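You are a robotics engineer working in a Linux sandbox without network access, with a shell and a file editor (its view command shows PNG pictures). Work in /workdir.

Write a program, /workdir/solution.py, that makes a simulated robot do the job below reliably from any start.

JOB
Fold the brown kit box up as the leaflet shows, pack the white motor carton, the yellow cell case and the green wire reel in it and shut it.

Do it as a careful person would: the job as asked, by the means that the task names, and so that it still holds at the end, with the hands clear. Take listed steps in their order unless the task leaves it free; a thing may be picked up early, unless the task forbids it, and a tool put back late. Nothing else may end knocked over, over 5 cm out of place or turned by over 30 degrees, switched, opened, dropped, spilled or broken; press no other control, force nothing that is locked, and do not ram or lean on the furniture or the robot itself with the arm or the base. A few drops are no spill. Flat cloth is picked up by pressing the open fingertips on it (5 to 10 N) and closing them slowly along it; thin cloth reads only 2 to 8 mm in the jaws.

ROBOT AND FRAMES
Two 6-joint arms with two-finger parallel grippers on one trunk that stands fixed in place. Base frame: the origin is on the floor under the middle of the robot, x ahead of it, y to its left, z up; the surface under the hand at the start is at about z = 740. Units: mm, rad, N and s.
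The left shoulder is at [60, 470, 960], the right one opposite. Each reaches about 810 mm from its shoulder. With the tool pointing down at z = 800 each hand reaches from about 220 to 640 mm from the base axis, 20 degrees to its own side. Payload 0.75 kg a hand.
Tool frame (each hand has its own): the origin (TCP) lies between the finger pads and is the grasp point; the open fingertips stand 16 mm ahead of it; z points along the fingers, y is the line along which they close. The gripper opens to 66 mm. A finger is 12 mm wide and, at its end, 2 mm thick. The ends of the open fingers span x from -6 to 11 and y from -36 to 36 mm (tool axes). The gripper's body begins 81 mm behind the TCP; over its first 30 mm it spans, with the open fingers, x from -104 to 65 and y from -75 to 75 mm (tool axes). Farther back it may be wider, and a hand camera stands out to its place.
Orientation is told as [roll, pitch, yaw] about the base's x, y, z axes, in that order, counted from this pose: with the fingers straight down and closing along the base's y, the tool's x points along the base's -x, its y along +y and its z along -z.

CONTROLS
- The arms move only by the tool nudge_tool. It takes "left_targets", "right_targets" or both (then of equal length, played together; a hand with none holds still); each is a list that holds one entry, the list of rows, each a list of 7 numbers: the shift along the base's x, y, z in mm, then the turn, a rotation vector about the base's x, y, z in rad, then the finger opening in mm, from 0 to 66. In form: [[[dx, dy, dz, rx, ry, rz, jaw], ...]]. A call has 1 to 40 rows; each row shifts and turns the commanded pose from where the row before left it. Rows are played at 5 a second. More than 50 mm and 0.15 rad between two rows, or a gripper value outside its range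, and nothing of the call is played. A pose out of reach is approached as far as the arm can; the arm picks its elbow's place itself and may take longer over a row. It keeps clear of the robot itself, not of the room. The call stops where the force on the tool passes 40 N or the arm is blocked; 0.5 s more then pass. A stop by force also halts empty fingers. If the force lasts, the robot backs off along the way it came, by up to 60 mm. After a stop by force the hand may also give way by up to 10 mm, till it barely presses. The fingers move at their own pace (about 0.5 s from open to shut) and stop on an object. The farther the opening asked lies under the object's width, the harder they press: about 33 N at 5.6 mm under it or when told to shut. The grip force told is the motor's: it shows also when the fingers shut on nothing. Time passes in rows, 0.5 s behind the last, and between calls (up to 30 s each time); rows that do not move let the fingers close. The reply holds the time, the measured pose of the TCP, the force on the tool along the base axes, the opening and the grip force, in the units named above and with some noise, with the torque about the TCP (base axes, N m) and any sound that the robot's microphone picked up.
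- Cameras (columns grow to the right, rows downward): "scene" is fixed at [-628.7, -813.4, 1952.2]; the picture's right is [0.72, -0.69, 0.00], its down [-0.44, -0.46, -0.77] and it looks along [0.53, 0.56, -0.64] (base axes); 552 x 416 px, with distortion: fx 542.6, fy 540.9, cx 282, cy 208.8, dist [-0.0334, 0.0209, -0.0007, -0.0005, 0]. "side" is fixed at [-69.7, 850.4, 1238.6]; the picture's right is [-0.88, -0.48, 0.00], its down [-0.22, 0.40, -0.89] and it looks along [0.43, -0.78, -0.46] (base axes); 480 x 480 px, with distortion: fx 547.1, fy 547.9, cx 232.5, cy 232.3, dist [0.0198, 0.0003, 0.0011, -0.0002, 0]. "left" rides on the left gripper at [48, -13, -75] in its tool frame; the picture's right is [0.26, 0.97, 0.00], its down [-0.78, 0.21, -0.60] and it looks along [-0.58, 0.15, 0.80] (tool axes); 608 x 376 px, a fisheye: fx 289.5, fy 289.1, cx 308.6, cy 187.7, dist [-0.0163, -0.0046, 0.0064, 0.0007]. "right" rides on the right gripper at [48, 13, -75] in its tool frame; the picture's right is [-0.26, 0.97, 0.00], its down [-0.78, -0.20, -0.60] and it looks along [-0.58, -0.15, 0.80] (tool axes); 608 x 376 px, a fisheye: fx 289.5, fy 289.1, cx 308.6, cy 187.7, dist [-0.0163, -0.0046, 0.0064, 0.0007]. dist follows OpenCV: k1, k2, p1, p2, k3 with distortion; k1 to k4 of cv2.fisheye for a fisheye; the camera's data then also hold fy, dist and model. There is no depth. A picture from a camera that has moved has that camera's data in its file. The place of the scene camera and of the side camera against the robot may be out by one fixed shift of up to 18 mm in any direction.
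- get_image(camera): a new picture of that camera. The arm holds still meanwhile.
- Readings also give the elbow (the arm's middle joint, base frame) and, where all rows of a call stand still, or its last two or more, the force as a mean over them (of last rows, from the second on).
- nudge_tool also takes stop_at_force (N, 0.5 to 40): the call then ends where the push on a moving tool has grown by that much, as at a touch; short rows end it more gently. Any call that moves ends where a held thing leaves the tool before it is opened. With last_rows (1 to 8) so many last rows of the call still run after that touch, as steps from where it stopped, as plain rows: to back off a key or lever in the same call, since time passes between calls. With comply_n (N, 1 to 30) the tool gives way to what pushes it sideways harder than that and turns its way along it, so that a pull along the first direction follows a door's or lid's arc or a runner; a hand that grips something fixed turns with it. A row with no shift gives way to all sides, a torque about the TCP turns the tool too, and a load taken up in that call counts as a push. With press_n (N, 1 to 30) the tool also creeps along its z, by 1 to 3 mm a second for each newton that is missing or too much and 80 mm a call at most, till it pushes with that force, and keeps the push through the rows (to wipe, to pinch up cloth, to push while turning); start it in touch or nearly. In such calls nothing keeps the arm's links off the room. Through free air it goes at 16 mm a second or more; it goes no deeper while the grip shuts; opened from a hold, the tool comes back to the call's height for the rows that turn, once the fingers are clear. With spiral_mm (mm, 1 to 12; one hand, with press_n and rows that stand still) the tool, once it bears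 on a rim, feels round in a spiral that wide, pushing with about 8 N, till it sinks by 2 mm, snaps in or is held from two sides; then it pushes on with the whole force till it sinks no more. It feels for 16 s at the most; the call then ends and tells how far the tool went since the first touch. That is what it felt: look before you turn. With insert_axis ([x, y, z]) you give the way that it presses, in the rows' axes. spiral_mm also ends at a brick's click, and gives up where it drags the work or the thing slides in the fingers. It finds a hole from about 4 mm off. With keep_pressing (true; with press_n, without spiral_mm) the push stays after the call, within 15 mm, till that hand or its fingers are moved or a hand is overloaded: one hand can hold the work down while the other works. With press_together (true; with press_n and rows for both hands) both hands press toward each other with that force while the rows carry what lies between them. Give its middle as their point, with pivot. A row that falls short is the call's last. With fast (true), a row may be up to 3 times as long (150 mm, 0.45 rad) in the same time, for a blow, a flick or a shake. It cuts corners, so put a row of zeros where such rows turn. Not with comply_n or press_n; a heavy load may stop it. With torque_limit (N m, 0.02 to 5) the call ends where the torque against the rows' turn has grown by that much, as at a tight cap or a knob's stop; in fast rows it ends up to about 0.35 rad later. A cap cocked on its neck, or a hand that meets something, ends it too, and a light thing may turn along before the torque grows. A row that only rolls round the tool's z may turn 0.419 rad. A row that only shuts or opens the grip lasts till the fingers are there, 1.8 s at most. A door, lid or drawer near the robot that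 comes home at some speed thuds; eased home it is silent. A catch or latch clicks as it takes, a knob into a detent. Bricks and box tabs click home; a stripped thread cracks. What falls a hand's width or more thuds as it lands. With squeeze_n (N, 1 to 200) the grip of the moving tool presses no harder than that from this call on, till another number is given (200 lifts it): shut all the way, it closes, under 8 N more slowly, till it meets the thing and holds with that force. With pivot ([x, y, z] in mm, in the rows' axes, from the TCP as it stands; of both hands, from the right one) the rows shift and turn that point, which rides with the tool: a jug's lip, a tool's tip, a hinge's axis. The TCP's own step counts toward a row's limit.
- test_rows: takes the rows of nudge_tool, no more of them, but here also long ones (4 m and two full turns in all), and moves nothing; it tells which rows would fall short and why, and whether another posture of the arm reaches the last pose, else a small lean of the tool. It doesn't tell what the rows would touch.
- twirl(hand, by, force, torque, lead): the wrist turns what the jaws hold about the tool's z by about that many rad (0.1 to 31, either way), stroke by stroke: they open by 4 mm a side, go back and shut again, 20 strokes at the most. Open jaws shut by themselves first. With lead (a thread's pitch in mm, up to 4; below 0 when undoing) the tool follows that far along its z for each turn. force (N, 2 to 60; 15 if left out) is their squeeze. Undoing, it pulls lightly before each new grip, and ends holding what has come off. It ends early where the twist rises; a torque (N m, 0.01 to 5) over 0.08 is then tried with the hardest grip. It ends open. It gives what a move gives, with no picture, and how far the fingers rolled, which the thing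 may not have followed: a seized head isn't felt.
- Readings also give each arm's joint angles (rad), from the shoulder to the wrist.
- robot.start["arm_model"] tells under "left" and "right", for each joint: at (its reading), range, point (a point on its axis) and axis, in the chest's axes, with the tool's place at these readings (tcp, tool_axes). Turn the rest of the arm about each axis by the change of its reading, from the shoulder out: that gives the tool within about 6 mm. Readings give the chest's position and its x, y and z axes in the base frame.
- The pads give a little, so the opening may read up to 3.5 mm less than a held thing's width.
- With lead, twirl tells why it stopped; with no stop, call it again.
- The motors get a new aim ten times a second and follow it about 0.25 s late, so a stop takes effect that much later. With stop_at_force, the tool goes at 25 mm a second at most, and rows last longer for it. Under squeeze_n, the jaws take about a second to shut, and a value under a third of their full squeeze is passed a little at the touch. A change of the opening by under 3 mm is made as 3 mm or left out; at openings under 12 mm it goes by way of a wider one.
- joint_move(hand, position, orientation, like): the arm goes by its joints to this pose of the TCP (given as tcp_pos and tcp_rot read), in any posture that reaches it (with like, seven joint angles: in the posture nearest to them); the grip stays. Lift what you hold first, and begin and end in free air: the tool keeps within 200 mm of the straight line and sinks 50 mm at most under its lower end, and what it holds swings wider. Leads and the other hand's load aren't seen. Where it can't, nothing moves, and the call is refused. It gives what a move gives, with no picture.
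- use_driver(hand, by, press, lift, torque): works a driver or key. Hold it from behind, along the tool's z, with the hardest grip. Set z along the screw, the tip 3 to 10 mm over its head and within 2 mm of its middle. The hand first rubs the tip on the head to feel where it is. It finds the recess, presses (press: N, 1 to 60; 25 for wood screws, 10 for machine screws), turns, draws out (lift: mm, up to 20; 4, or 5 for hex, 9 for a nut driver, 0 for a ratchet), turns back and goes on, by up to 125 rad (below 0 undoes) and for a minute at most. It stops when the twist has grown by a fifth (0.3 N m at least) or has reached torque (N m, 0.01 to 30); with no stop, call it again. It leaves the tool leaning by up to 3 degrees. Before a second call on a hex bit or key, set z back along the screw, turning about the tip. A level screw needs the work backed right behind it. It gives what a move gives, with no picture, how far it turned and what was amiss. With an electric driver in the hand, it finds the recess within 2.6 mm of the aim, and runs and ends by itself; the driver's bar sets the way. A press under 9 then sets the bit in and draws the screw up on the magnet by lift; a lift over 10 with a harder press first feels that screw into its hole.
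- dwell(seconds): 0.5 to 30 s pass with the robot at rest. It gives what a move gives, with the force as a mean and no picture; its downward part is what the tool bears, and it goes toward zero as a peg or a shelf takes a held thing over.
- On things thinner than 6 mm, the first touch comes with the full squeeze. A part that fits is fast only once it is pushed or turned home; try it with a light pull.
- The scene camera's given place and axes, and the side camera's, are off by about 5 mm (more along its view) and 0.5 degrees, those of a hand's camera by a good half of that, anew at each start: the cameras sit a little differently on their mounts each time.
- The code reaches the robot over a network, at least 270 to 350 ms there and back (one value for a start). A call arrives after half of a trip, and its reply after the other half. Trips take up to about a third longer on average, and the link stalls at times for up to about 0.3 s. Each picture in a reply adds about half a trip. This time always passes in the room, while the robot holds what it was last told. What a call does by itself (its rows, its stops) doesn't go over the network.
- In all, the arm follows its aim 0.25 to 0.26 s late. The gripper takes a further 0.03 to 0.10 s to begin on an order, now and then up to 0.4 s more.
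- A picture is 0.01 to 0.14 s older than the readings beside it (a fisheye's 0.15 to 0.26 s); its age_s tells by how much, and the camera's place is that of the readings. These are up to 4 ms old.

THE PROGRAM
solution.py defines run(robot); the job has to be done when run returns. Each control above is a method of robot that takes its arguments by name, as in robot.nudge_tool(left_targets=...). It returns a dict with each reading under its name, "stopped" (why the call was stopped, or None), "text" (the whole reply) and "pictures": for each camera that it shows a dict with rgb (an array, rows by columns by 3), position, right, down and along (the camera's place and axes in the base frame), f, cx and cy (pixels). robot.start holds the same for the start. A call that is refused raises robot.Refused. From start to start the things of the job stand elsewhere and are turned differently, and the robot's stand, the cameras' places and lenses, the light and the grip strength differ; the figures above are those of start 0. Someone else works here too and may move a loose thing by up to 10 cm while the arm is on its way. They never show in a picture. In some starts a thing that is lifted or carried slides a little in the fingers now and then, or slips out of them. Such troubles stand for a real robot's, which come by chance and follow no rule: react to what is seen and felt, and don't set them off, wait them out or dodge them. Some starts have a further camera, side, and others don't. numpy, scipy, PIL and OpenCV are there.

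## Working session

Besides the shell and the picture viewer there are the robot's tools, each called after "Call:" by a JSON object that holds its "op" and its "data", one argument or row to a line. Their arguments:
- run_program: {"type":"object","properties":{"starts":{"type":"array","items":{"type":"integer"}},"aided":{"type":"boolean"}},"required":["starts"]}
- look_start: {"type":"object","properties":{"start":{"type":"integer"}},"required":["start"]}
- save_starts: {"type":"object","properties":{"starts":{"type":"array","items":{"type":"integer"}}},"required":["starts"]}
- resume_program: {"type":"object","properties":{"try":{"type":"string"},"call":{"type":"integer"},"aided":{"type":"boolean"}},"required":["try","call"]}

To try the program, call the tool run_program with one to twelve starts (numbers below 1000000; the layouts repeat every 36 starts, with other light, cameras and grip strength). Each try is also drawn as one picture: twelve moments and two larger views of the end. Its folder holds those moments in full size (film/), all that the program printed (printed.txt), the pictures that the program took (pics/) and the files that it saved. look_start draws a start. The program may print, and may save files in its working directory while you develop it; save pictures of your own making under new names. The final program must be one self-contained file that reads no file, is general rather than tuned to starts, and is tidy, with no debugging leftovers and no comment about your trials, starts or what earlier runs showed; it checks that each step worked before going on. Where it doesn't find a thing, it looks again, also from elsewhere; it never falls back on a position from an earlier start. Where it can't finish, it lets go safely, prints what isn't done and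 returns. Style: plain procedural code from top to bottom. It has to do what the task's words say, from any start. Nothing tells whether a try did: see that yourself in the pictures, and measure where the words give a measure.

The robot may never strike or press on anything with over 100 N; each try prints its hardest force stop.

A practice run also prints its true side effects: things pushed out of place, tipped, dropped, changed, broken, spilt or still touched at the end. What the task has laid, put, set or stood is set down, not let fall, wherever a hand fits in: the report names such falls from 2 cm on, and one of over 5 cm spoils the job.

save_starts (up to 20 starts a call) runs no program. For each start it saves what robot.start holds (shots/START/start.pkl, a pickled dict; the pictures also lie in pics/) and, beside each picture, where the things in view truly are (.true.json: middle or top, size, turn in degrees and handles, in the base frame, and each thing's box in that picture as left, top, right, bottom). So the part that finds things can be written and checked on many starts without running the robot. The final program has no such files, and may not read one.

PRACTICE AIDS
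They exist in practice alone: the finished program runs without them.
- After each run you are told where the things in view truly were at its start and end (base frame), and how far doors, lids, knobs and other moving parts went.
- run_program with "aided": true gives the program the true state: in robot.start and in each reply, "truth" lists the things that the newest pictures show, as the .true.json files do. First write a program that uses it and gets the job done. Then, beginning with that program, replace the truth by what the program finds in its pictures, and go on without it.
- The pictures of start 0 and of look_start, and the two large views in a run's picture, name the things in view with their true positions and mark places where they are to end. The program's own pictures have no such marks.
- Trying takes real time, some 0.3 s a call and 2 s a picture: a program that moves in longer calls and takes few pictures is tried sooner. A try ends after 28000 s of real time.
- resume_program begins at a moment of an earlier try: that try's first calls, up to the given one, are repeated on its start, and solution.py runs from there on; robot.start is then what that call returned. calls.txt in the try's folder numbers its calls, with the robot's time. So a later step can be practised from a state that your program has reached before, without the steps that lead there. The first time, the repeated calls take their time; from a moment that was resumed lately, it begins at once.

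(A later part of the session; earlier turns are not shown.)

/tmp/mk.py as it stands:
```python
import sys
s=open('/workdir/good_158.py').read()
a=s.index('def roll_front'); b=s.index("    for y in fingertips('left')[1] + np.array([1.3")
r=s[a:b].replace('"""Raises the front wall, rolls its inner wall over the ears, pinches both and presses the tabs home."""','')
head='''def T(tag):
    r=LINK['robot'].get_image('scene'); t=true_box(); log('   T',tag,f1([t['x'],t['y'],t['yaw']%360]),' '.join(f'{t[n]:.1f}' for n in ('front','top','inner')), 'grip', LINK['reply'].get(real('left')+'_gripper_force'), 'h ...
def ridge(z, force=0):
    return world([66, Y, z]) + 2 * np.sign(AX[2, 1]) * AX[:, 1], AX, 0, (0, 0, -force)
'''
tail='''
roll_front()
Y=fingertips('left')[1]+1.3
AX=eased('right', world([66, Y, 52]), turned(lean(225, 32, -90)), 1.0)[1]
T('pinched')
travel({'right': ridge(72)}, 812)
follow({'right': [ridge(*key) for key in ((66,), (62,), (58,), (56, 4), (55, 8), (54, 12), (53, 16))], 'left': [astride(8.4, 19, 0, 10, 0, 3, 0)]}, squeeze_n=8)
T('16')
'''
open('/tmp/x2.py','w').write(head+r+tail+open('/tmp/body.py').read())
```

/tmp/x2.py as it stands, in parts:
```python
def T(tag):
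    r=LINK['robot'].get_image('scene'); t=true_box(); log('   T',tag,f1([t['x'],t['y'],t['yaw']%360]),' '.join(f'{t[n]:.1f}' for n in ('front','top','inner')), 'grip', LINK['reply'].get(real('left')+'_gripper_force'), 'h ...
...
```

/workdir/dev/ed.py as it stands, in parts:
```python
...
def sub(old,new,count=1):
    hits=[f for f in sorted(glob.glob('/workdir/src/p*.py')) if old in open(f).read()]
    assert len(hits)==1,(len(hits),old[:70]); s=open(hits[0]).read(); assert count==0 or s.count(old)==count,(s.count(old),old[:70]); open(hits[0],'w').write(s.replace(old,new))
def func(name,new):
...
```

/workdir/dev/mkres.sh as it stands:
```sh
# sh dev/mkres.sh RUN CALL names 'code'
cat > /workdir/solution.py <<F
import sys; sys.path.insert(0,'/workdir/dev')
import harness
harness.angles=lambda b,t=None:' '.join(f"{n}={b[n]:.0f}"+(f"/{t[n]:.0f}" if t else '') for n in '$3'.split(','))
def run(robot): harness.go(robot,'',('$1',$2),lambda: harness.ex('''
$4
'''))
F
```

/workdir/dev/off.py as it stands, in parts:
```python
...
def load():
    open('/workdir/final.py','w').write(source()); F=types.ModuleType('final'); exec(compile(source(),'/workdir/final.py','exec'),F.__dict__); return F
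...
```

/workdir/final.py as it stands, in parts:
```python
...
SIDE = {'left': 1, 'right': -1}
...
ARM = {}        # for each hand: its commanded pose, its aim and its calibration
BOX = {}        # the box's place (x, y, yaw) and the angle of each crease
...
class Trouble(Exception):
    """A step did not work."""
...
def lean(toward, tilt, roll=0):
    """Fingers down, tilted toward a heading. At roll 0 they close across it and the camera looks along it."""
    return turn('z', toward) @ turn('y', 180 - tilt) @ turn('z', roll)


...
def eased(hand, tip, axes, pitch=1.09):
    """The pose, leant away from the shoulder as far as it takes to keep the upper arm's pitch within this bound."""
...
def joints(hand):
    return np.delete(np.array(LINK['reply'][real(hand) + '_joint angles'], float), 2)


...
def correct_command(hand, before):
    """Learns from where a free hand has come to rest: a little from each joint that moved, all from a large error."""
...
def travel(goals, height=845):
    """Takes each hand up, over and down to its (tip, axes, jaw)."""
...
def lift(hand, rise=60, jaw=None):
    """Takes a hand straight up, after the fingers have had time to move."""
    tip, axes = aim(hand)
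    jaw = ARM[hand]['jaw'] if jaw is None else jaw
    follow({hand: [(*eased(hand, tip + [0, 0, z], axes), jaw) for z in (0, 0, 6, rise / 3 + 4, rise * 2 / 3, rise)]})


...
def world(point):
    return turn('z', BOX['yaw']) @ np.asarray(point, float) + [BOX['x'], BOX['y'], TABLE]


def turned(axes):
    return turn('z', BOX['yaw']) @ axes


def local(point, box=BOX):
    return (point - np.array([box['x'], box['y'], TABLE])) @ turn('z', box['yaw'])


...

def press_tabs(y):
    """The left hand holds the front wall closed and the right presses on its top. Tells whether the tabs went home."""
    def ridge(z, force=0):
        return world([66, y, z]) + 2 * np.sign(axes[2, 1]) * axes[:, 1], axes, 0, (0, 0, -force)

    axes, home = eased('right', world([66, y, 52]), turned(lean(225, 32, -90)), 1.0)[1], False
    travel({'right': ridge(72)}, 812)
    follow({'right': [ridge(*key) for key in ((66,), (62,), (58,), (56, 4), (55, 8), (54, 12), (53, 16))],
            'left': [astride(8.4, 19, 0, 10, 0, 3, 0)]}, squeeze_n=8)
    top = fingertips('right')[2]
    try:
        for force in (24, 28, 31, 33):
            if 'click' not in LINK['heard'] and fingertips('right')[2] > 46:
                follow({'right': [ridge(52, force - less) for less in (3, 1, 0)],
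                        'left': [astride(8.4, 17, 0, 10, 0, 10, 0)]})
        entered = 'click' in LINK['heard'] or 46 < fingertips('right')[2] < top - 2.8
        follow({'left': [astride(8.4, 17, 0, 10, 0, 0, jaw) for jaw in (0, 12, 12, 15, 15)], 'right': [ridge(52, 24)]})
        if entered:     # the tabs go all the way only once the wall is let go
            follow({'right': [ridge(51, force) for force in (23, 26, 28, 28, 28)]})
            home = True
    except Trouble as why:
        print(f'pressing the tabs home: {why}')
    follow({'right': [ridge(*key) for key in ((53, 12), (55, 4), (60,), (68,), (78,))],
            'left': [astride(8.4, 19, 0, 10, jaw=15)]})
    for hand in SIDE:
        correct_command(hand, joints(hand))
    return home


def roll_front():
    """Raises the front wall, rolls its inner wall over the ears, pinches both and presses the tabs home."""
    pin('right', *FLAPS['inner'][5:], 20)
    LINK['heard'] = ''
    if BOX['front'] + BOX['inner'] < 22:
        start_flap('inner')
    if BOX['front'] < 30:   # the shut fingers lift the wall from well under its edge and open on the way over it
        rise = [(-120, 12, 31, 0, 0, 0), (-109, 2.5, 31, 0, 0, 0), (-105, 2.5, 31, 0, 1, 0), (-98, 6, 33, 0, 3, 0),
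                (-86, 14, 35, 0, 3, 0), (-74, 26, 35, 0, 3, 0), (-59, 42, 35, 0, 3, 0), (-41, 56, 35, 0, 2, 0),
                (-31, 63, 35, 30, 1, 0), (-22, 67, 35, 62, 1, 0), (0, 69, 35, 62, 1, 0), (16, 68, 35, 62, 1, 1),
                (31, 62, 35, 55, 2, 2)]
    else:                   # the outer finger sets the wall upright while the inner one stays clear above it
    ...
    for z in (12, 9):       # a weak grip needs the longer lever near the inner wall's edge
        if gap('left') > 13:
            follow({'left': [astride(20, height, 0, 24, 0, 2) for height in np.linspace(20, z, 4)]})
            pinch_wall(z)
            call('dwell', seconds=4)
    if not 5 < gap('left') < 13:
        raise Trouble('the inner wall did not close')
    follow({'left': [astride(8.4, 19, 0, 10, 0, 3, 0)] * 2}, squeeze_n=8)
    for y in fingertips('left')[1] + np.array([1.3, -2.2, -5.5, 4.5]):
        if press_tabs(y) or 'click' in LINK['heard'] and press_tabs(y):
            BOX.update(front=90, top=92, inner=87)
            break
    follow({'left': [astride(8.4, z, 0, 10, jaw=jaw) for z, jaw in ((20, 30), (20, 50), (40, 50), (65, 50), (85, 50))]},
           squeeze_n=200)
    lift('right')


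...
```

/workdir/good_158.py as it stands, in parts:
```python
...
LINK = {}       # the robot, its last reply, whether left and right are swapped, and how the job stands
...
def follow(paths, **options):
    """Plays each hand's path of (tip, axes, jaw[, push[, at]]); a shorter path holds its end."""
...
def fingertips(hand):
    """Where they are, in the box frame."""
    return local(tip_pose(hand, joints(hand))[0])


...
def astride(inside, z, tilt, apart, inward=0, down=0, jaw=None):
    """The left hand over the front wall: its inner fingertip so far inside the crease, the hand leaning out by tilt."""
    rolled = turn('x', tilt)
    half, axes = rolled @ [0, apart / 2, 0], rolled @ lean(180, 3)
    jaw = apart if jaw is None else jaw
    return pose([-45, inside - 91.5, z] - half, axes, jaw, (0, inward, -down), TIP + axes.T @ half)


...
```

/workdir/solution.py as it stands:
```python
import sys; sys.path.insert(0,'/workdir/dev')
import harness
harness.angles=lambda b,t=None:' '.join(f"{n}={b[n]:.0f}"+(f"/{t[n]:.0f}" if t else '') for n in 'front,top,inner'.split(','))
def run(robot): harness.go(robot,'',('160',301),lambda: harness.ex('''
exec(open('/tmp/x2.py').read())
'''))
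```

Call:
{"op": "resume_program", "data": {
  "try": "160_start148",
  "call": 301,
  "aided": true
}}

```text
start 148: the program ran to its end; ended at 683 s after 61 calls; force stops 0; side effects: kit box front is still touched; kit box roll is still touched; kit box inner is still touched; picture: runs/164_start148/film.png
truly, at the start (base frame, mm): brown kit box middle [450.0, 220.0, 741.0], turned 176.0 degrees; white motor carton middle [589.0, 501.0, 755.0], turned 64.0 degrees; brown kit box inside top [450.0, 218.0, 743.0], turned 176.0 degrees; yellow cell case middle [436.0, -302.0, 751.0], turned 157.0 degrees; green wire reel middle [413.0, 469.0, 754.0], turned 18.0 degrees; brown kit box right lid wing middle [332.0, -3.0, 741.0], turned to 0.0 degrees (shut 90.0, open 0.0); brown kit box right back ear middle [331.0, 112.0, 741.0], turned to 0.0 degrees (shut 90.0, open 0.0); brown kit box lid middle [433.0, -7.0, 741.0], turned to 0.0 degrees (shut 90.0, open 0.0); brown kit box right front ear middle [348.0, 345.0, 741.0], turned to -0.0 degrees (shut 90.0, open 0.0); brown kit box inner wall middle [462.0, 391.0, 741.0], turned to 0.0 degrees (shut 90.0, open 0.0); brown kit box wall top middle [460.0, 363.0, 741.0], turned to -0.0 degrees (shut 90.0, open 0.0); brown kit box back wall middle [441.0, 104.0, 741.0], turned to -0.0 degrees (shut 90.0, open 0.0); brown kit box lid flap middle [425.0, -113.0, 741.0], turned to 0.0 degrees (shut 90.0, open 0.0); brown kit box front wall middle [458.0, 336.0, 741.0], turned to -0.0 degrees (shut 90.0, open 0.0); brown kit box right side middle [339.0, 228.0, 741.0], turned to 0.0 degrees (shut 90.0, open 0.0); brown kit box left lid wing middle [534.0, -18.0, 741.0], turned to 0.0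 degrees (shut 90.0, open 0.0)
truly, at the end (base frame, mm): brown kit box middle [446.0, 50.0, 742.0], turned -179.0 degrees; white motor carton middle [589.0, 501.0, 755.0], turned 64.0 degrees; brown kit box inside top [446.0, 48.0, 744.0], turned -179.0 degrees; yellow cell case middle [438.0, -385.0, 751.0], turned -179.0 degrees; green wire reel middle [406.0, 495.0, 754.0], turned 18.0 degrees; brown kit box left front ear middle [501.0, 139.0, 765.0], turned to 89.6 degrees (shut 90.0, open 0.0); brown kit box inner wall middle [445.0, 135.0, 768.0], turned to 108.8 degrees (shut 90.0, open 0.0); brown kit box front wall middle [445.0, 141.0, 766.0], turned to 89.9 degrees (shut 90.0, open 0.0); brown kit box wall top middle [445.0, 138.0, 792.0], turned to 71.3 degrees (shut 90.0, open 0.0); brown kit box right front ear middle [388.0, 137.0, 765.0], turned to 89.6 degrees (shut 90.0, open 0.0); brown kit box right side middle [361.0, 48.0, 767.0], turned to 91.7 degrees (shut 90.0, open 0.0); brown kit box left side middle [532.0, 51.0, 767.0], turned to 91.7 degrees (shut 90.0, open 0.0); brown kit box right back ear middle [390.0, -41.0, 766.0], turned to 87.5 degrees (shut 90.0, open 0.0); brown kit box left back ear middle [506.0, -38.0, 766.0], turned to 88.0 degrees (shut 90.0, open 0.0); brown kit box back wall middle [448.0, -67.0, 743.0], turned to -0.6 degrees (shut 90.0, open 0.0); brown kit box right lid wing middle [349.0, -183.0, 742.0], turned to 0.1 degrees (shut 90.0, open 0.0)
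truly, parts that move: brown kit box right lid wing turns from 90 (shut) to 0 (open) degrees: 0 at the start, 0 to 0.1 on the way, 0.1 at the end; brown kit box right back ear turns from 90 (shut) to 0 (open) degrees: 0 at the start, 0 to 87.8 on the way, 87.5 at the end; brown kit box lid turns from 90 (shut) to 0 (open) degrees: 0 at the start, -0.7 to 0 on the way, -0.1 at the end; brown kit box right front ear turns from 90 (shut) to 0 (open) degrees: -0 at the start, -0 to 94.4 on the way, 89.6 at the end; brown kit box inner wall turns from 90 (shut) to 0 (open) degrees: 0 at the start, 0 to 139.9 on the way, 108.8 at the end; brown kit box wall top turns from 90 (shut) to 0 (open) degrees: -0 at the start, -0 to 71.3 on the way, 71.3 at the end; brown kit box back wall turns from 90 (shut) to 0 (open) degrees: -0 at the start, -1.7 to 0.2 on the way, -0.6 at the end; brown kit box lid flap turns from 90 (shut) to 0 (open) degrees: 0 at the start, 0 to 0.3 on the way, 0.3 at the end
```

```bash
cd /workdir; grep -v " go " $(ls -d runs/* | tail -1)/log.txt | sed 's/r\[[^]]*\]//g' | cut -c1-200 | tail -n +10
```

```text
326 <module>:2 r [0.6 24.4 80.9] d[1.1 -0.7 2.9]  F[-2 -2 -4] g0.0  
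328 <module>:2 l [-46.8 -82.3 16.0] d[-1.8 1.2 4.0]  F[5 -4 6] g24.4  
330 pinch_wall:1040 l [-47.3 -85.4 13.3] d[-2.3 2.7 1.3]  F[-8 8 2] g14.6  
333 <module>:2 l [-45.5 -90.9 14.0] d[-0.5 -2.8 -5.0]  F[-2 1 -5] g8.8  
   T pinched [448.1 50.1 182.7] 90.6 58.1 121.0 grip 8.9 heard  None
338 <module>:2 l [-46.3 -90.2 16.4] d[-1.3 -2.1 -2.6]  F[-3 2 -4] g8.6 | r [66.5 -89.6 52.8] d[1.7 1.2 -1.3]  F[-0 0 18] g0.0  
   T 16 [447.9 50.1 182.1] 90.5 59.8 119.7 grip 8.5 heard  None
341 <module>:2 l [-46.4 -90.3 12.9] d[-1.4 -2.2 -4.1]  F[-2 1 1] g8.6 | r [64.9 -90.0 52.5] d[0.1 0.9 -0.6]  F[-1 0 26] g0.0  
   T r24 l3 [448.2 50.2 181.9] 90.5 60.6 118.9 grip 9.2 heard  None
   T dwell [447.8 50.4 181.7] 90.3 64.9 114.9 grip 8.6 heard  None
346 <module>:2 l [-46.3 -90.3 12.4] d[-1.3 -2.2 -4.6]  F[-5 3 8] g8.8 | r [65.4 -90.3 51.8] d[0.6 0.5 -1.3]  F[-2 -0 27] g0.0  
   T r24 l10 [447.8 50.5 181.7] 90.1 68.0 112.0 grip 9.5 heard  None
349 <module>:2 l [-46.6 -90.6 12.4] d[-1.6 -2.5 -4.6]  F[2 -3 11] g8.8 | r [65.1 -90.2 51.9] d[0.3 0.6 -1.2]  F[-0 0 27] g0.0  
   T r24 l15 [447.8 50.6 181.8] 90.0 69.6 110.5 grip 9.1 heard  None
352 <module>:2 l [-46.7 -91.0 11.9] d[-1.7 -2.9 -5.1]  F[-7 4 14] g8.9 | r [65.0 -90.5 52.1] d[0.2 0.3 -1.0]  F[-1 1 26] g0.0  
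   T r24 l20 [447.8 50.7 181.8] 89.9 70.3 109.8 grip 9.3 heard  None
355 <module>:2 l [-42.7 -92.8 2.0] d[2.3 -4.7 -15.0]  F[-3 3 16] g9.1 | r [65.0 -90.5 52.1] d[0.2 0.3 -1.0]  F[0 2 28] g0.0  
   T r24 l25 [448.7 51.9 182.6] 89.9 70.5 109.6 grip 7.8 heard  None
358 <module>:2 l [-46.6 -89.8 13.0] d[-1.6 -1.7 -4.0]  F[2 -2 -6] g12.4 | r [66.0 -91.1 52.2] d[1.2 -0.3 -0.9]  F[-0 2 27] g0.0  
   T jaw12 [447.7 50.8 181.7] 89.7 71.0 107.7 grip 0.6 heard  None
361 <module>:2 l [-47.5 -89.4 14.3] d[-2.5 -1.3 -2.7]  F[8 -8 6] g8.9 | r [65.0 -89.9 51.4] d[0.2 0.9 -1.7]  F[1 2 27] g0.0  
   T jaw0 [446.4 49.8 180.9] 89.9 71.3 108.8 grip 8.9 heard  None
wall 64 t 682.6
```

```bash
cd /workdir; sed -n 270,281p good_158.py; cat > /tmp/body.py <<'E'
for f in (24,28):
    follow({'right': [ridge(52, f-k) for k in (3,1,0)], 'left': [astride(8.4, 17, 0, 10, 0, 10, 0)]}); T('r%d'%f)
yc=fingertips('left')[1]+91.5; log('yc',yc)
follow({'left': [astride(yc, z, 0, 0, jaw=j) for z,j in ((17,0),(17,12),(17,12),(18,20),(22,20),(35,20),(50,20),(62,20),(62,0),(62,0),(62,0))], 'right': [ridge(52, 26)]}); T('up')
follow({'left': [astride(yc+1, z, 0, 0, 0, f) for z,f in ((58,0),(56,4),(54,8),(53,12))], 'right': [ridge(52, 26)]}); T('l12')
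for f in (17,22,26):
    if 'click' in LINK['heard']: break
    follow({'left': [astride(yc+1, 52, 0, 0, 0, f-k) for k in (2,0)], 'right': [ridge(52, 26)]}); T('l%d'%f)
follow({'right': [ridge(*key) for key in ((53, 12), (55, 4), (60,), (68,), (78,))], 'left':[astride(yc+1, z, 0, 0, 0, f) for z,f in ((53, 12), (55, 4), (60,0), (68,0), (78,0))]}); T('end')
E
python /tmp/mk.py
```

```text
def correct_command(hand, before):
    """Learns from where a free hand has come to rest: a little from each joint that moved, all from a large error."""
    arm, q = ARM[hand], joints(hand)
    error = q - arm['q']
    arm['rests'] = 1 if np.linalg.norm(tip_pose(hand, q)[0] - aim(hand)[0]) > 13 else arm['rests'] + 1
    if arm['rests'] > 1:
        telling = (np.abs(arm['way']) > 0.9) & (np.abs(q - before) > 0.001)
        error = np.clip(error, -0.02, 0.02) * telling / min(arm['rests'], 4)
    (tcp, axes), (wanted, wanted_axes) = forward(hand, arm['q'] + error), forward(hand, arm['q'])
    arm['command'] = arm['command'][0] + tcp - wanted, axes @ wanted_axes.T @ arm['command'][1]
```

Call:
{"op": "resume_program", "data": {
  "try": "160_start148",
  "call": 301,
  "aided": true
}}

```text
start 148: the program ran to its end; ended at 668 s after 52 calls; force stops 0; side effects: none; picture: runs/165_start148/film.png
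truly, at the start (base frame, mm): brown kit box middle [450.0, 220.0, 741.0], turned 176.0 degrees; white motor carton middle [589.0, 501.0, 755.0], turned 64.0 degrees; brown kit box inside top [450.0, 218.0, 743.0], turned 176.0 degrees; yellow cell case middle [436.0, -302.0, 751.0], turned 157.0 degrees; green wire reel middle [413.0, 469.0, 754.0], turned 18.0 degrees; brown kit box right lid wing middle [332.0, -3.0, 741.0], turned to 0.0 degrees (shut 90.0, open 0.0); brown kit box right back ear middle [331.0, 112.0, 741.0], turned to 0.0 degrees (shut 90.0, open 0.0); brown kit box lid middle [433.0, -7.0, 741.0], turned to 0.0 degrees (shut 90.0, open 0.0); brown kit box right front ear middle [348.0, 345.0, 741.0], turned to -0.0 degrees (shut 90.0, open 0.0); brown kit box inner wall middle [462.0, 391.0, 741.0], turned to 0.0 degrees (shut 90.0, open 0.0); brown kit box wall top middle [460.0, 363.0, 741.0], turned to -0.0 degrees (shut 90.0, open 0.0); brown kit box back wall middle [441.0, 104.0, 741.0], turned to -0.0 degrees (shut 90.0, open 0.0); brown kit box lid flap middle [425.0, -113.0, 741.0], turned to 0.0 degrees (shut 90.0, open 0.0); brown kit box front wall middle [458.0, 336.0, 741.0], turned to -0.0 degrees (shut 90.0, open 0.0); brown kit box right side middle [339.0, 228.0, 741.0], turned to 0.0 degrees (shut 90.0, open 0.0); brown kit box left lid wing middle [534.0, -18.0, 741.0], turned to 0.0 degrees (shut 90.0, open 0.0)
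truly, at the end (base frame, mm): brown kit box middle [450.0, 49.0, 742.0], turned -177.0 degrees; white motor carton middle [589.0, 501.0, 755.0], turned 64.0 degrees; brown kit box inside top [450.0, 47.0, 743.0], turned -177.0 degrees; yellow cell case middle [438.0, -385.0, 751.0], turned -179.0 degrees; green wire reel middle [406.0, 495.0, 754.0], turned 18.0 degrees; brown kit box wall top middle [446.0, 138.0, 790.0], turned to 92.5 degrees (shut 90.0, open 0.0); brown kit box left front ear middle [502.0, 140.0, 765.0], turned to 89.6 degrees (shut 90.0, open 0.0); brown kit box right front ear middle [389.0, 135.0, 766.0], turned to 89.6 degrees (shut 90.0, open 0.0); brown kit box inner wall middle [446.0, 134.0, 766.0], turned to 86.6 degrees (shut 90.0, open 0.0); brown kit box front wall middle [446.0, 141.0, 766.0], turned to 89.4 degrees (shut 90.0, open 0.0); brown kit box right side middle [364.0, 45.0, 766.0], turned to 91.0 degrees (shut 90.0, open 0.0); brown kit box left side middle [535.0, 53.0, 766.0], turned to 91.5 degrees (shut 90.0, open 0.0); brown kit box right back ear middle [395.0, -43.0, 766.0], turned to 87.7 degrees (shut 90.0, open 0.0); brown kit box left back ear middle [512.0, -37.0, 765.0], turned to 88.2 degrees (shut 90.0, open 0.0); brown kit box back wall middle [455.0, -67.0, 742.0], turned to -0.1 degrees (shut 90.0, open 0.0); box leaflet middle [815.0, 114.0, 873.0], turned -90.0 degrees
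truly, parts that move: brown kit box right lid wing turns from 90 (shut) to 0 (open) degrees: 0 at the start, 0 to 0.1 on the way, 0.1 at the end; brown kit box right back ear turns from 90 (shut) to 0 (open) degrees: 0 at the start, 0 to 87.8 on the way, 87.7 at the end; brown kit box lid turns from 90 (shut) to 0 (open) degrees: 0 at the start, -0.9 to 0 on the way, -0.7 at the end; brown kit box right front ear turns from 90 (shut) to 0 (open) degrees: -0 at the start, -0 to 90.1 on the way, 89.6 at the end; brown kit box inner wall turns from 90 (shut) to 0 (open) degrees: 0 at the start, 0 to 140 on the way, 86.6 at the end; brown kit box wall top turns from 90 (shut) to 0 (open) degrees: -0 at the start, -0 to 93.9 on the way, 92.5 at the end; brown kit box back wall turns from 90 (shut) to 0 (open) degrees: -0 at the start, -1.9 to 0.2 on the way, -0.1 at the end; brown kit box lid flap turns from 90 (shut) to 0 (open) degrees: 0 at the start, 0 to 0.3 on the way, 0.3 at the end
```

```bash
cd /workdir; grep -v " go " $(ls -d runs/* | tail -1)/log.txt | sed 's/r\[[^]]*\]//g' | cut -c1-200 | tail -n +10
```

```text
326 <module>:2 l [-45.1 -79.6 23.2] d[-0.1 2.8 1.9]  F[6 -2 6] g22.1 | r [-2.5 26.3 2.1] d[-2.0 1.2 -0.9]  F[-1 2 26] g0.0  
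328 pinch_wall:1040 l [-45.1 -83.5 22.1] d[-0.1 4.6 2.1]  F[-4 6 3] g14.2  
330 <module>:2 r [2.4 23.2 77.1] d[2.9 -1.8 -0.9]  F[0 1 -4] g0.0  
332 <module>:2 l [-47.2 -87.5 21.2] d[-2.2 0.6 2.2]  F[9 -6 10] g9.7  
   T pinched [449.4 47.4 182.6] 90.6 54.2 122.5 grip 8.8 heard  None
337 <module>:2 l [-47.5 -89.1 19.9] d[-2.5 -1.0 0.9]  F[6 -5 9] g8.6 | r [65.7 -87.9 52.5] d[0.9 -0.6 -1.5]  F[5 9 20] g0.0  
   T 16 [449.6 48.1 182.4] 90.5 60.3 119.2 grip 6.6 heard  None
340 <module>:2 l [-47.8 -88.9 16.2] d[-2.8 -0.8 -0.8]  F[-3 2 12] g9.1 | r [65.9 -88.4 52.3] d[1.1 -1.0 -0.8]  F[-1 0 26] g0.0  
   T r24 [449.4 48.2 182.3] 90.0 69.4 110.6 grip 7.4 heard  None
343 <module>:2 l [-48.4 -88.8 15.9] d[-3.4 -0.7 -1.1]  F[-3 2 12] g8.9 | r [65.4 -87.8 51.8] d[0.6 -0.4 -1.3]  F[2 5 33] g0.0  
   T r28 [449.4 48.1 182.3] 89.9 71.2 108.9 grip 7.5 heard  None
yc 2.6572912989515487
346 <module>:2 l [-45.6 -90.0 59.9] d[-0.6 -1.1 -2.1]  F[-3 4 -2] g0.0 | r [66.0 -87.0 49.6] d[1.2 0.4 -3.4]  F[-1 -1 24] g0.0  ['heard: click, click']
   T up [449.9 48.9 182.7] 89.5 85.1 95.3 grip 0.9 heard click, click None
349 <module>:2 l [-44.4 -86.6 50.6] d[0.6 1.2 -2.4]  F[-1 1 14] g0.0 | r [65.5 -86.0 49.2] d[0.7 1.4 -3.9]  F[-2 -2 22] g0.0  
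   T l12 [449.8 48.9 182.7] 90.5 93.7 86.8 grip 1.3 heard click, click None
352 <module>:2 l [-44.7 -87.2 76.4] d[0.3 0.7 -1.6]  F[-0 -0 -4] g0.0 | r [64.2 -90.0 78.5] d[-0.6 -2.6 -0.5]  F[-0 0 -4] g0.0  
   T end [449.8 49.1 182.5] 89.4 92.5 86.6 grip 1.5 heard click, click None
wall 49 t 667.6
```

```bash
cd /workdir; sed -n 1466,1536p good_158.py; sed -n 148,157p good_158.py; sed -n 282,304p good_158.py; cat dev/ed.py
```

```text
# ---------------------------------------------------------------- the job

def let_go():
    """Puts back what a hand carries, opens the fingers a little and lifts both hands clear."""
    for hand in SIDE:
        load, ARM[hand]['load'] = ARM[hand]['load'], None
        try:
            if load:
                travel({hand: (*load, 0)}, TABLE + 74)
            if aim(hand)[0][2] < TABLE + 220:
                lift(hand, 70, min(66, gap(hand) + 12))
        except Trouble as why:
            print(f'letting go with the {real(hand)} hand: {why}')


def work(what, done, step, changed=(), tries=3):
    """Does a step, with a fresh look after each go, until the pictures show that it has worked."""
    for attempt in range(tries):
        if done():
            return
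        try:
            step(attempt)
        except Trouble as why:
            print(f'{what}: {why}')
            let_go()
        look(*changed)
    if not done():
        raise Trouble(f'{what} did not work')


def bring_to(place, within=10):
    """Slides the box to a place, where it lies within the hands' reach and clear of the robot's stand."""
    slide, changed = (slide_tray, ['back']) if BOX['back'] > 28 else (drag_blank, [])
    try:
        work('sliding the box into place', lambda: lies_at(place, within), lambda _: slide(place), changed, 6)
    except Trouble:
        if not lies_at(place, 16):
            raise


def fold(place, what, done, step, changed, tries=4):
    """Like work, with the box brought to the place before each go."""
    work(what, done, lambda attempt: bring_to(place, 7 if attempt else 10) or step(attempt), changed, tries)


def fold_side(name):
    """Folds a side wall up, and goes on till it is seen to stand upright."""
    def step(attempt):
        if attempt and name == 'side+' and BOX[name] < 20:  # the table's edge may have been in a finger's way
            bring_to({**WORK, 'x': WORK['x'] + 20 * (BOX['x'] < WORK['x'] + 10)}, 8)
        else:
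            bring_to(WORK, 7 if attempt else 10)
        bend_side(name, overbend(92 if BOX[name] > 67 else 89), attempt)

    ears = [ear for ear in PANELS if PANELS[ear][0] == name]
    work(f'folding the {name} panel', lambda: BOX[name] > 84, step, [name] + ears, 12)


def fold_tray():
    """Side walls up, ears in, and the front wall rolled over its ears and locked."""
    for name in ('side+', 'side-'):
        fold_side(name)
    for name in ('front ear+', 'front ear-', 'back ear+', 'back ear-'):
        fold(FRONT_WORK, f'folding the {name} panel', lambda: BOX[name] > 78,
             lambda attempt: fold_ear(name, 155 + 4 * attempt), [name])
    fold(FRONT_WORK, 'rolling the front wall', lambda: BOX['front'] > 80 and BOX['top'] + BOX['inner'] > 165,
         lambda _: roll_front(), ['front'], 6)


def fold_lid():
    """Raises the lid, folds its wings and flap in and turns the tray round for packing."""
# ---------------------------------------------------------------- moving the arms

def call(control, **arguments):
    """Calls the robot and keeps its readings and the sounds that it has picked up, which may come with any reply."""
    reply = getattr(LINK['robot'], control)(**arguments)
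    LINK['reply'] = {**LINK['reply'], **reply}
    LINK['heard'] += str(reply.get('heard', ''))
    return reply


def travel(goals, height=845):
    """Takes each hand up, over and down to its (tip, axes, jaw)."""
    paths, before = {}, {hand: joints(hand) for hand in goals}
    for hand, (tip, axes, jaw, *_) in goals.items():
        here = aim(hand)
        above = eased(hand, np.r_[here[0][:2], max(here[0][2], height)], here[1])
        over = eased(hand, np.r_[tip[:2], max(tip[2], height)], axes)
        path = straight(here, above, ARM[hand]['jaw']) + swing(hand, above, over, jaw)
        path += straight(over, (tip, axes), jaw)
        path = [here] + [(*eased(hand, *step[:2]), step[2]) for step in path[:-1]] + path[-1:] * 2
        paths[hand] = [step for a, b in zip(path, path[1:]) for step in straight(a, b, b[2], 0.135)]
    follow(paths)
    for hand in goals:
        correct_command(hand, before[hand])


def lift(hand, rise=60, jaw=None):
    """Takes a hand straight up, after the fingers have had time to move."""
    tip, axes = aim(hand)
    jaw = ARM[hand]['jaw'] if jaw is None else jaw
    follow({hand: [(*eased(hand, tip + [0, 0, z], axes), jaw) for z in (0, 0, 6, rise / 3 + 4, rise * 2 / 3, rise)]})


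import glob
def sub(old,new,count=1):
    hits=[f for f in sorted(glob.glob('/workdir/src/p*.py')) if old in open(f).read()]
    assert len(hits)==1,(len(hits),old[:70]); s=open(hits[0]).read(); assert count==0 or s.count(old)==count,(s.count(old),old[:70]); open(hits[0],'w').write(s.replace(old,new))
def func(name,new):
    import re
    for f in sorted(glob.glob('/workdir/src/p*.py')):
        s=open(f).read(); m=re.search(r'^def '+name+r'\(.*?(?=^\S|\Z)',s[:],re.S|re.M)
        if m:
            a=s.index('def '+name+'(') if s.startswith('def '+name+'(') else s.index('\ndef '+name+'(')+1; r=re.search(r'\n(?=\S)',s[a:]); b=a+r.end() if r else len(s)
            tail='\n\n\n' if r else '\n\n'
            open(f,'w').write(s[:a]+(new.strip('\n')+tail if new.strip() else '')+s[b:]); return
    raise KeyError(name)
```

```bash
cd /workdir; grep -n "squeeze" good_158.py; sed -n 1108,1242p good_158.py
```

```text
912:           squeeze_n=200)
928:    follow({hand: [(world([*spot, level + z]), axes, 0, (0, 0, -push)) for z, push in keys]}, squeeze_n=200)
950:            + [at(-6, 0, 0, inward, 8) for inward in (4, 5.5, 7, 8, 8)]}, squeeze_n=200)
955:            + [at(roll, 0, 0, 7.5, 14, 1) for roll in np.r_[0:most:1.5, most, most]]}, squeeze_n=14)
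996:    follow({hand: [at(first, *key) for key in approach] + bend}, squeeze_n=200)
1018:           squeeze_n=200)
1051:            'left': [astride(8.4, 19, 0, 10, 0, 3, 0)]}, squeeze_n=8)
1090:    follow({'left': [astride(*key) for key in between(rise + roll, 3)]}, squeeze_n=200)
1100:    follow({'left': [astride(8.4, 19, 0, 10, 0, 3, 0)] * 2}, squeeze_n=8)
1106:           squeeze_n=200)
1127:def take_wall(grip, squeeze):
1131:    follow({hand: [on_wall(grip, z, jaw) for z, jaw in keys]}, squeeze_n=squeeze)
1137:    follow({GRIPS[grip][0]: [on_wall(grip, z, 28) for z in (22, 22, 22, 40, 60, 85)]}, squeeze_n=200)
1181:    follow({'right': path}, squeeze_n=200)
1215:        follow({'left': path, 'right': [(*aim('right'), 0, -step[3]) for step in path]}, squeeze_n=200)
1244:    """Slides the tray by a wall within reach; by the front wall last, as each squeeze loosens its tabs a little."""
1308:    follow({hand: [(here + [0, 0, z], grip, 66) for z in (35, 20, 8, 0, 0)] + [(here, grip, 0)] * 6}, squeeze_n=25)
1323:    follow({hand: [(goal + [0, 0, z], final, min(66, width + 9)) for z in (0, 0, 0, 12, 35, 60, 90)]}, squeeze_n=200)
1403:    def fork(hand, back, lid, along, outside, x, toward, tilt, roll, squeeze=0):
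1408:        return pose(rear + 30 * s * axes[:, 1], axes, 60, (-s * squeeze, 0, 0))
1411:        follow({hand: [fork(hand, *key) for key in between(keys, steps)] for hand in SIDE}, squeeze_n=200)
1424:    both([(*over[0], 3, x, 108, 41, -68, squeeze) for x, squeeze in ((58, 0), (46, 1), (34, 3))], 4)
1460:               squeeze_n=200)


def on_lid(back, lid, along, outside=0):
    """A point so far along the lid and outside it, with the back wall and the lid at these angles."""
    c, s = heading(back + lid)
    return np.r_[0, [91.5, 1.5] + 49.1 * heading(back) + along * np.array([c, s]) + outside * np.array([s, -c])]


def tipped(point, angle):
    """A point of the tray, with the tray tipped about the foot of its front wall."""
    return turn('x', angle) @ np.add(point, [0, 93, 0]) - [0, 93, 0]


def on_wall(grip, z=22, jaw=0, angle=0):
    """A hand astride a wall of the tray, with the tray tipped by this angle."""
    _, spot, leaning, _ = GRIPS[grip]
    return pose(tipped([*spot, z], angle), turn('x', angle) @ lean(*leaning), jaw)


def take_wall(grip, squeeze):
    hand, _, _, thickness = GRIPS[grip]
    travel({hand: on_wall(grip, 75, 36)})
    keys = (58, 36), (40, 36), (28, 34), (22, 20), *[(22, 0)] * 5
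    follow({hand: [on_wall(grip, z, jaw) for z, jaw in keys]}, squeeze_n=squeeze)
    if not 0.4 * thickness < gap(hand) < thickness + 5:
        raise Trouble('the wall is not between the fingers')


def leave_wall(grip):
    follow({GRIPS[grip][0]: [on_wall(grip, z, 28) for z in (22, 22, 22, 40, 60, 85)]}, squeeze_n=200)


def raise_lid():
    """Tips the tray by its front wall so that a finger gets under the lid, and creases back wall and lid upward."""
    def under(angle, back, lid, clear=0):
        """The finger reaches well under the edge, which draws back as the lid's crease gives."""
        tilt = np.interp(angle + back + lid, [30, 80], [45, 35])
        slope = max(angle + back + lid, 114 - tilt)
        edge = tipped(on_lid(back, lid, 213, 1.5), angle)
        return pose(edge + np.r_[-10, (clear + 2) * heading(slope - 90) - 40 * heading(slope)], lean(-105, tilt, 90), 0)

    take_wall('upright', 22)
    follow({'left': [on_wall('upright', angle=angle) for angle in np.linspace(0, 22, 8)]})
    travel({'right': under(22, -6, -3, 35)}, 900)
    keys = between([(22, -6, -3, 35), (22, -6, -3, 0), (22, 6, 4, 0), (18, 22, 10, 0), (10, 42, 12, 0), (3, 66, 12, 0),
                    (0, 90, 14, 0), (0, 90, 28, 0), (0, 90, 41, 0)], 4)
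    follow({'right': [under(*key) for key in keys], 'left': [on_wall('upright', angle=key[0]) for key in keys]})
    call('dwell', seconds=2)
    BOX.update(back=38, lid=15)
    follow({'right': [under(0, *key) for key in between([(90, 41, 0), (72, 30, 0), (52, 18, 0), (44, 16, 45)], 4)]})
    lift('right')
    leave_wall('upright')


def at_lid(point, axes, jaw, push=(0, 0, 0)):
    """A pose given in the raised lid's frame."""
    raised = turn('x', BOX['back'] + BOX['lid'])
    return pose(on_lid(BOX['back'], BOX['lid'], 0) + raised @ point, raised @ axes, jaw, raised @ push)


def on_wing(name, along, slant, angle, radius, jaw):
    """The jaws round a wing that stands at this angle, the fingertips so far along its crease and so far from it."""
    s = 1 if name[-1] == '+' else -1
    folded = turn('y', -s * angle)
    return at_lid([82 * s, along, 0] + folded @ [s * radius, 0, 0], folded @ lean(-90 - s * slant, 90, -90 * s), jaw)


def pinch_wing(name, along, slant, angle, radius):
    """Closes the right fingers on a wing, coming from beyond its edge, and holds the lid a little higher."""
    travel({'right': on_wing(name, along, slant, angle, 62, 66)}, 1020)
    path = [on_wing(name, along, slant, angle, far, 66) for far in np.linspace(62, radius, 6)]
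    BOX['back'] += 5    # pulled the other way, its creases would flatten
    path += [on_wing(name, along, slant, angle, radius, jaw) for jaw in (60, 50, 35, 18, 0, 0, 0, 0, 0)]
    follow({'right': path}, squeeze_n=200)
    if not 1 < gap('right') < 8:
        raise Trouble(f'the {name} panel is not between the fingers')


def fold_wing(name, grip, peak):
    """Pinches a wing of the raised lid and turns it in, while the other hand bears on the front wall."""
    first = np.clip(BOX[name], 0, 70)
    pin('left', (40, -86), (180, 25, -90), 14, 53)
    pinch_wing(name, *grip, first, 20)
    follow({'right': [on_wing(name, *grip, angle, 20, 0) for angle in np.r_[np.linspace(first, peak, 34)[1:], peak]]})
    call('dwell', seconds=2)
    BOX[name] = 75
    follow({'right': [on_wing(name, *grip, angle, 20, 0) for angle in np.linspace(peak, 75, 14)[1:]]
            + [on_wing(name, *grip, 75, radius, 30) for radius in (20, 20, 30, 42, 56)]})
    for hand in SIDE:
        lift(hand, 70)


def fold_lid_flap(attempt):
    """The right hand holds the lid across its flat wing; the left pushes the flap round and shuts its jaws on both.

    The next attempt pushes farther out if the crease did not yield, else farther in, where the finger can't slip off.
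    """
    def pushing(out, front, jaw, force=0):
        """The front fingertip so far beyond the crease and before the lid.

        While it pushes, it keeps in line with the right hand's fingertips, else the lid would pivot between them.
        """
        tip = [np.interp(out, [-31, -13], [-26, -44]), 173 + out, front - jaw / 2]
        return at_lid(tip, lean(-131, 90, 90), jaw, force * unit(np.array([0, -front, out])))

    def push(keys):
        path = [pushing(*key) for key in between(keys, 3)]
        follow({'left': path, 'right': [(*aim('right'), 0, -step[3]) for step in path]}, squeeze_n=200)

    def ahead(hand):
        return (fingertips(hand) - local(aim(hand)[0])) @ turn('x', BOX['back'] + BOX['lid'])[:, 2]

    lever, grip = LINK['lever'], max(10 - 3 * attempt, 1)
    arc = [(out * lever, front * lever, jaw, force) for out, front, jaw, force in (
        (27, -4, 0, 0), (26, 4, 10, 3), (23, 10, 20, 4), (19, 15, 28, 4), (10, 20, 36, 4), (0, 23, 38, 4))]
    pinch_wing('wing-', 112, 75, 0, -30)
    travel({'left': pushing(54, -16, 0)}, 1020)
    push([(54, -16, 0, 0), (27 * lever, -16, 0, 0), *arc])
    if ahead('left') - ahead('right') > -4:
        LINK['lever'] -= 0.08
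        push([arc[-1], (-12, 24, 38, 4), (-24, 26, 38, 3), (-30, 29, 34, 0), (-31, 18, 20, 0),
              *[(-31, grip - 1, grip, 0)] * 2])
        call('dwell', seconds=2)
        BOX['flap'] = 94
        keys = [(-31, grip - 1, grip), (-31, 24, 30), (-31, 52, 66), (-20, 52, 66), (40, 52, 66)]
    else:
        LINK['lever'] += 0.14
        push([arc[-1], (10, -16, 38, 0)])
        keys = [(10, -16, 38), (54, -16, 38)]
    follow({'left': [pushing(*key) for key in between(keys, 4)]})
    follow({'right': [on_wing('wing-', 112, 75, 0, radius, 56) for radius in (-30, -30, -30, -10, 10, 40, 66)]})
    for hand in SIDE:
        lift(hand, 70)
```

```bash
cd /workdir; cat > /tmp/e.py <<'E'
from ed import *
func('press_tabs','''
def press_tabs(y):
    """The right hand presses on the pinched wall until the tabs stand in their slots; then the left joins it on top.

    Tells whether it came to that. If not, the left fingers are still round the wall.
    """
    def ridge(z, force=0):
        return world([66, y, z]) + 2 * np.sign(axes[2, 1]) * axes[:, 1], axes, 0, (0, 0, -force)

    def on_top():
        return fingertips('right')[2] > 45

    def join(keys):
        follow({'left': [astride(middle + inward, z, 0, 0, 0, force, jaw) for inward, z, force, jaw in keys],
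                'right': [ridge(52, 26)]}, squeeze_n=200)

    axes = eased('right', world([66, y, 52]), turned(lean(225, 32, -90)), 1.0)[1]
    away = (53, 12), (55, 4), (60, 0), (68, 0), (78, 0)
    travel({'right': ridge(72)}, 812)
    follow({'right': [ridge(*key) for key in ((66,), (62,), (58,), (56, 4), (55, 8), (54, 12), (53, 16))],
            'left': [astride(8.4, 19, 0, 10, 0, 3, 0)]}, squeeze_n=8)
    try:
        for force in (24, 28):
            if on_top():
                follow({'right': [ridge(52, force - less) for less in (3, 1, 0)],
                        'left': [astride(8.4, 17, 0, 10, 0, 10, 0)]})
        held = on_top()
    except Trouble as why:
        print(f'pressing the tabs home: {why}')
        held = False
    if not held:
        follow({'right': [ridge(*key) for key in away], 'left': [astride(8.4, 19, 0, 10, jaw=15)]})
        for hand in SIDE:
            correct_command(hand, joints(hand))
        return False
    middle = fingertips('left')[1] + 91.5
    join([(0, z, 0, jaw) for z, jaw in ((17, 12), (17, 12), (18, 20), (22, 20), (35, 20), (50, 20), (62, 20))]
         + [(1, 62, 0, 0)] * 3)
    if on_top():
        join([(1, z, force, 0) for z, force in ((58, 0), (56, 4), (54, 8), (53, 12), (52, 16))])
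        for force in (21, 26):
            if 'click' not in LINK['heard'] and fingertips('left')[2] > 45:
                join([(1, 52, force - less, 0) for less in (2, 0)])
        BOX.update(front=90, top=92, inner=87)
    last = ARM['left']['last']
    follow({'right': [ridge(*key) for key in away],
            'left': [astride(middle + 1, max(z, local(last[0])[2]), 0, 0, 0, min(force, -last[3][2]))
                     for z, force in away]})
    return True
''')
sub('''    for y in fingertips('left')[1] + np.array([1.3, -2.2, -5.5, 4.5]):
        if press_tabs(y) or 'click' in LINK['heard'] and press_tabs(y):
            BOX.update(front=90, top=92, inner=87)
            break
    follow({'left': [astride(8.4, z, 0, 10, jaw=jaw) for z, jaw in ((20, 30), (20, 50), (40, 50), (65, 50), (85, 50))]},
           squeeze_n=200)
    lift('right')
''','''    if not any(press_tabs(fingertips('left')[1] + inward) for inward in (1.3, -1.7, -4.5)):
        leaving = (20, 30), (20, 50), (40, 50), (65, 50), (85, 50)
        follow({'left': [astride(8.4, z, 0, 10, jaw=jaw) for z, jaw in leaving]}, squeeze_n=200)
    lift('right')
''')
E
cd dev; PYTHONPATH=. python /tmp/e.py; python -c "import off; off.load()"; cd ..; sed -n '/^def pose/,/^def lies_at/p' final.py
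```

```text
def poses_between(start, goal, step=6):
    """The box's places along a slide to the goal."""
    shift = {'x': goal['x'] - start['x'], 'y': goal['y'] - start['y'], 'yaw': wrapped(goal['yaw'] - start['yaw'])}
    count = int((np.hypot(shift['x'], shift['y']) + 2 * abs(shift['yaw'])) / step) + 1
    return [{key: start[key] + k * shift[key] for key in shift} for k in np.linspace(0, 1, count + 1)[1:]]


def match_score(views, box, name):
    """How well the edges of a panel and of those that hang on it show.

    Flat edges count less, as shadows look like them; so do a closed front wall, which the bare ears resemble, and a
    folded flap, which the lid's own end resembles. A side or ear near the angle that it was bent to has a head start,
    since the table's edge may pass for its edge.
    """
    family, score = [name], 12 * (('side' in name or 'ear' in name) and abs(box[name] - BOX[name]) < 12)
    for other, panel in PANELS.items():
        family += [other] * (panel[0] in family)
    own = np.isin(MARK_PANEL, [list(PANELS).index(member) for member in family])
    for view in views:
        search = edge_search(view, box, 1.5)
        matches = search['match'].max(1).clip(0, 1.4 - 0.4 * search['flat']) - 0.55
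        score += matches @ (own[search['keep']] * np.minimum(search['facing'] / 0.25, 1) ** 2)
    doubted_from, share = {'front': (80, 0.4), 'flap': (45, 0.55)}.get(name, (0, 1))
    return score * (share if box[name] > doubted_from else 1)


def likely_folds(views, box, name):
    """How a crease may stand; the front wall's three creases go together, as do back wall, lid and wings."""
    if name == 'front':
        names = 'front', 'top', 'inner'
        keys = [(0, 0, 0), (0, 1, 15), (15, 15, 40), (44, 52, 58), (52, 38, 78), (90, 86, 94)]
    elif name == 'back':
        names = 'back', 'lid', 'wing+', 'wing-'
        sprung = {(min(box['wing+'], most), min(box['wing-'], most)) for most in (25, 180)}
        keys = [(*key, *wings) for key in ((0, 0), (18, 8), (33, 12), (41, 16), (45, 28), (48, 40), (65, 42))
                for wings in sprung] + [(90, lid, 88, 88) for lid in (56, 71, 80, 90) if LINK['packed']]
    else:
        return [{**box, name: angle} for angle in np.arange(-48.0 if 'ear' in name else 0.0, 97, 3)]
    guesses = [{**box, **dict(zip(names, key))} for key in keys]
    if name == 'back':      # a lid that stands elsewhere than thought draws the whole box aside
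        guesses = [fit_box(views, guess, {'x': 10, 'y': 10}, (14, 7))[0] for guess in guesses]
    return [fit_box(views, guess, dict.fromkeys(names, 4), (10, 6, 3))[0] for guess in guesses]


def locate(views):
    """The box where it should be, else on its way there, else anywhere near; and the share of its edges that show."""
    steps = sorted(np.mgrid[-100:101:50, -100:101:50, -22:23:22].reshape(3, -1).T, key=np.linalg.norm)
    around = [{key: BOX[key] + change for key, change in zip(('x', 'y', 'yaw'), step)} for step in steps]
    best = BOX, 0
    for place in around[:1] + poses_between(BOX, LINK['seen'], 30) + around[1:]:
        box, _, found, count = fit_box(views, {**BOX, **place}, {'x': 20, 'y': 20, 'yaw': 6}, (24, 12, 6, 3))
        best = max(best, (box, found / (count + 10)), key=lambda fit: fit[1])
        if best[1] > 0.83:
            break
    return best


def look(*changed):
    """Sees the box from both sides and updates its place and its creases; the named creases may stand anyhow."""
    further = [(90, 290)] if 'flap' in changed else []  # the raised lid's flap stands close to the robot
    for stands in ([(45,), *further, (90,)] if changed else [(90,)], [(20,), (60,), *further, (90,)]):
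        views = []
        for stand in stands:
            travel({hand: post(hand, *stand) for hand in SIDE})
            views += [filtered(take_picture(hand)) for hand in SIDE]
        box = locate(views)[0]
        for name in changed:
            box = max(likely_folds(views, box, name), key=lambda guess: match_score(views, guess, name))
        creases = [name for name in list(PANELS)[1:] if box[name] != BOX[name] or name in (*changed, 'back')]
        spread = {'x': 10, 'y': 10, 'yaw': 3, **{name: 2 for name in creases if abs(box[name]) > 20}}
        box, _, found, count = fit_box(views, box, spread, (6, 3))
        if found > 0.75 * count:
            LINK['seen'] = dict(box)
            BOX.update(box)
            return
    raise Trouble('the box is not to be seen')


def glance(hand):
    """Corrects the box's place from where this hand stands."""
    box, _, found, count = fit_box([filtered(take_picture(hand))], BOX, {'x': 6, 'y': 6, 'yaw': 1}, (16, 8, 4, 3))
    if found < 0.7 * count:
        raise Trouble('the box is not where it was')
    BOX.update(box)


# ---------------------------------------------------------------- folding

WORK = {'x': 408.0, 'y': 64.0, 'yaw': 180.0}        # where the side walls and the lid are raised
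FRONT_WORK = {'x': 432.0, 'y': 42.0, 'yaw': 180.0}  # where the ears are folded and the front wall is rolled
LID_WORK = {'x': 420.0, 'y': -12.0, 'yaw': 116.0}   # where the raised lid's flap and wings are folded
TRAY = {'x': 454.0, 'y': 15.0, 'yaw': 90.0}         # where the tray is packed and shut, its lid toward the robot

# For each flap: the hand that bends it and its lean, a point of its crease, its outward heading, its length, and
# the place and the lean of the other hand, which holds the blank down.
FLAPS = {'side+': ('right', (-90, 4), (86.5, 56), 0, 49, (-60, -20), (90, 36, -50)),
         'side-': ('left', (90, 8), (-86.5, -66), 180, 49, (54, 10), (-90, 34, -45)),
         'inner': ('left', (180, 3), (0, -147.4), -90, 45.6, (0, 25), (-90, 35, -82))}

# The grips on the tray's walls: the hand, its place and its lean, and the wall's thickness.
GRIPS = {'upright': ('left', (50, -88), (180, 4), 10), 'front': ('left', (50, -88), (180, 26), 10),
         'side+': ('left', (86.5, -30), (-90, 20), 3), 'side-': ('right', (-86.5, -30), (-90, 20), 3)}


def pose(tip, axes, jaw, push=(0, 0, 0), at=TIP):
    """A pose of a path, given in the box frame."""
    return world(tip), turned(axes), jaw, turned(np.array(push, float)), at


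def fingertips(hand):
    """Where they are, in the box frame."""
    return local(tip_pose(hand, joints(hand))[0])


def lies_at(goal, within):
```

```bash
cd /workdir; cat > /tmp/e.py <<'E'
from ed import *
func('press_tabs','''
def press_tabs(y):
    """The right hand presses on the pinched wall until the tabs stand in their slots; then the left joins it on top.

    Tells whether it came to that. If not, the left fingers are still round the wall.
    """
    def ridge(z, force=0):
        return world([66, y, z]) + 2 * np.sign(axes[2, 1]) * axes[:, 1], axes, 0, (0, 0, -force)

    def beside(z, force=0, jaw=0, inward=1):
        return astride(middle + inward, z, 0, 0, 0, force, jaw)

    def on_top(hand):
        return fingertips(hand)[2] > 45

    axes = eased('right', world([66, y, 52]), turned(lean(225, 32, -90)), 1.0)[1]
    down, up = ((58,), (56, 4), (55, 8), (54, 12), (53, 16)), ((53, 12), (55, 4), (60,), (68,), (78,))
    travel({'right': ridge(72)}, 812)
    follow({'right': [ridge(*key) for key in ((66,), (62,), *down)], 'left': [astride(8.4, 19, 0, 10, 0, 3, 0)]},
           squeeze_n=8)
    try:
        for force in (24, 28):
            if on_top('right'):
                follow({'right': [ridge(52, force - less) for less in (3, 1, 0)],
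                        'left': [astride(8.4, 17, 0, 10, 0, 10, 0)]})
        if not on_top('right'):
            raise Trouble('the fingers have slid off the wall')
    except Trouble as why:
        print(f'pressing the tabs home: {why}')
        follow({'right': [ridge(*key) for key in up], 'left': [astride(8.4, 19, 0, 10, jaw=15)]})
        for hand in SIDE:
            correct_command(hand, joints(hand))
        return False
    middle = fingertips('left')[1] + 91.5
    leaving = (17, 12), (17, 12), (18, 20), (22, 20), (35, 20), (50, 20), (62, 20)
    follow({'left': [beside(z, 0, jaw, 0) for z, jaw in leaving] + [beside(62)] * 3, 'right': [ridge(52, 26)]},
           squeeze_n=200)
    if not on_top('right'):
        raise Trouble('the wall has sprung open')
    follow({'left': [beside(*key) for key in down]})
    for force in (21, 26):
        if 'click' not in LINK['heard'] and on_top('left'):
            follow({'left': [beside(52, force - less) for less in (2, 0)]})
    BOX.update(front=90, top=92, inner=87)
    follow({'left': [beside(*key) for key in up], 'right': [ridge(*key) for key in up]})
    return True
''')
E
cd dev; PYTHONPATH=. python /tmp/e.py; python -c "import off; off.load()"; cd ..; awk 'length>120' final.py; sh dev/mkres.sh 160 301 front,top,inner "roll_front(); look('front'); T('end')"
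```

```text
(no output)
```

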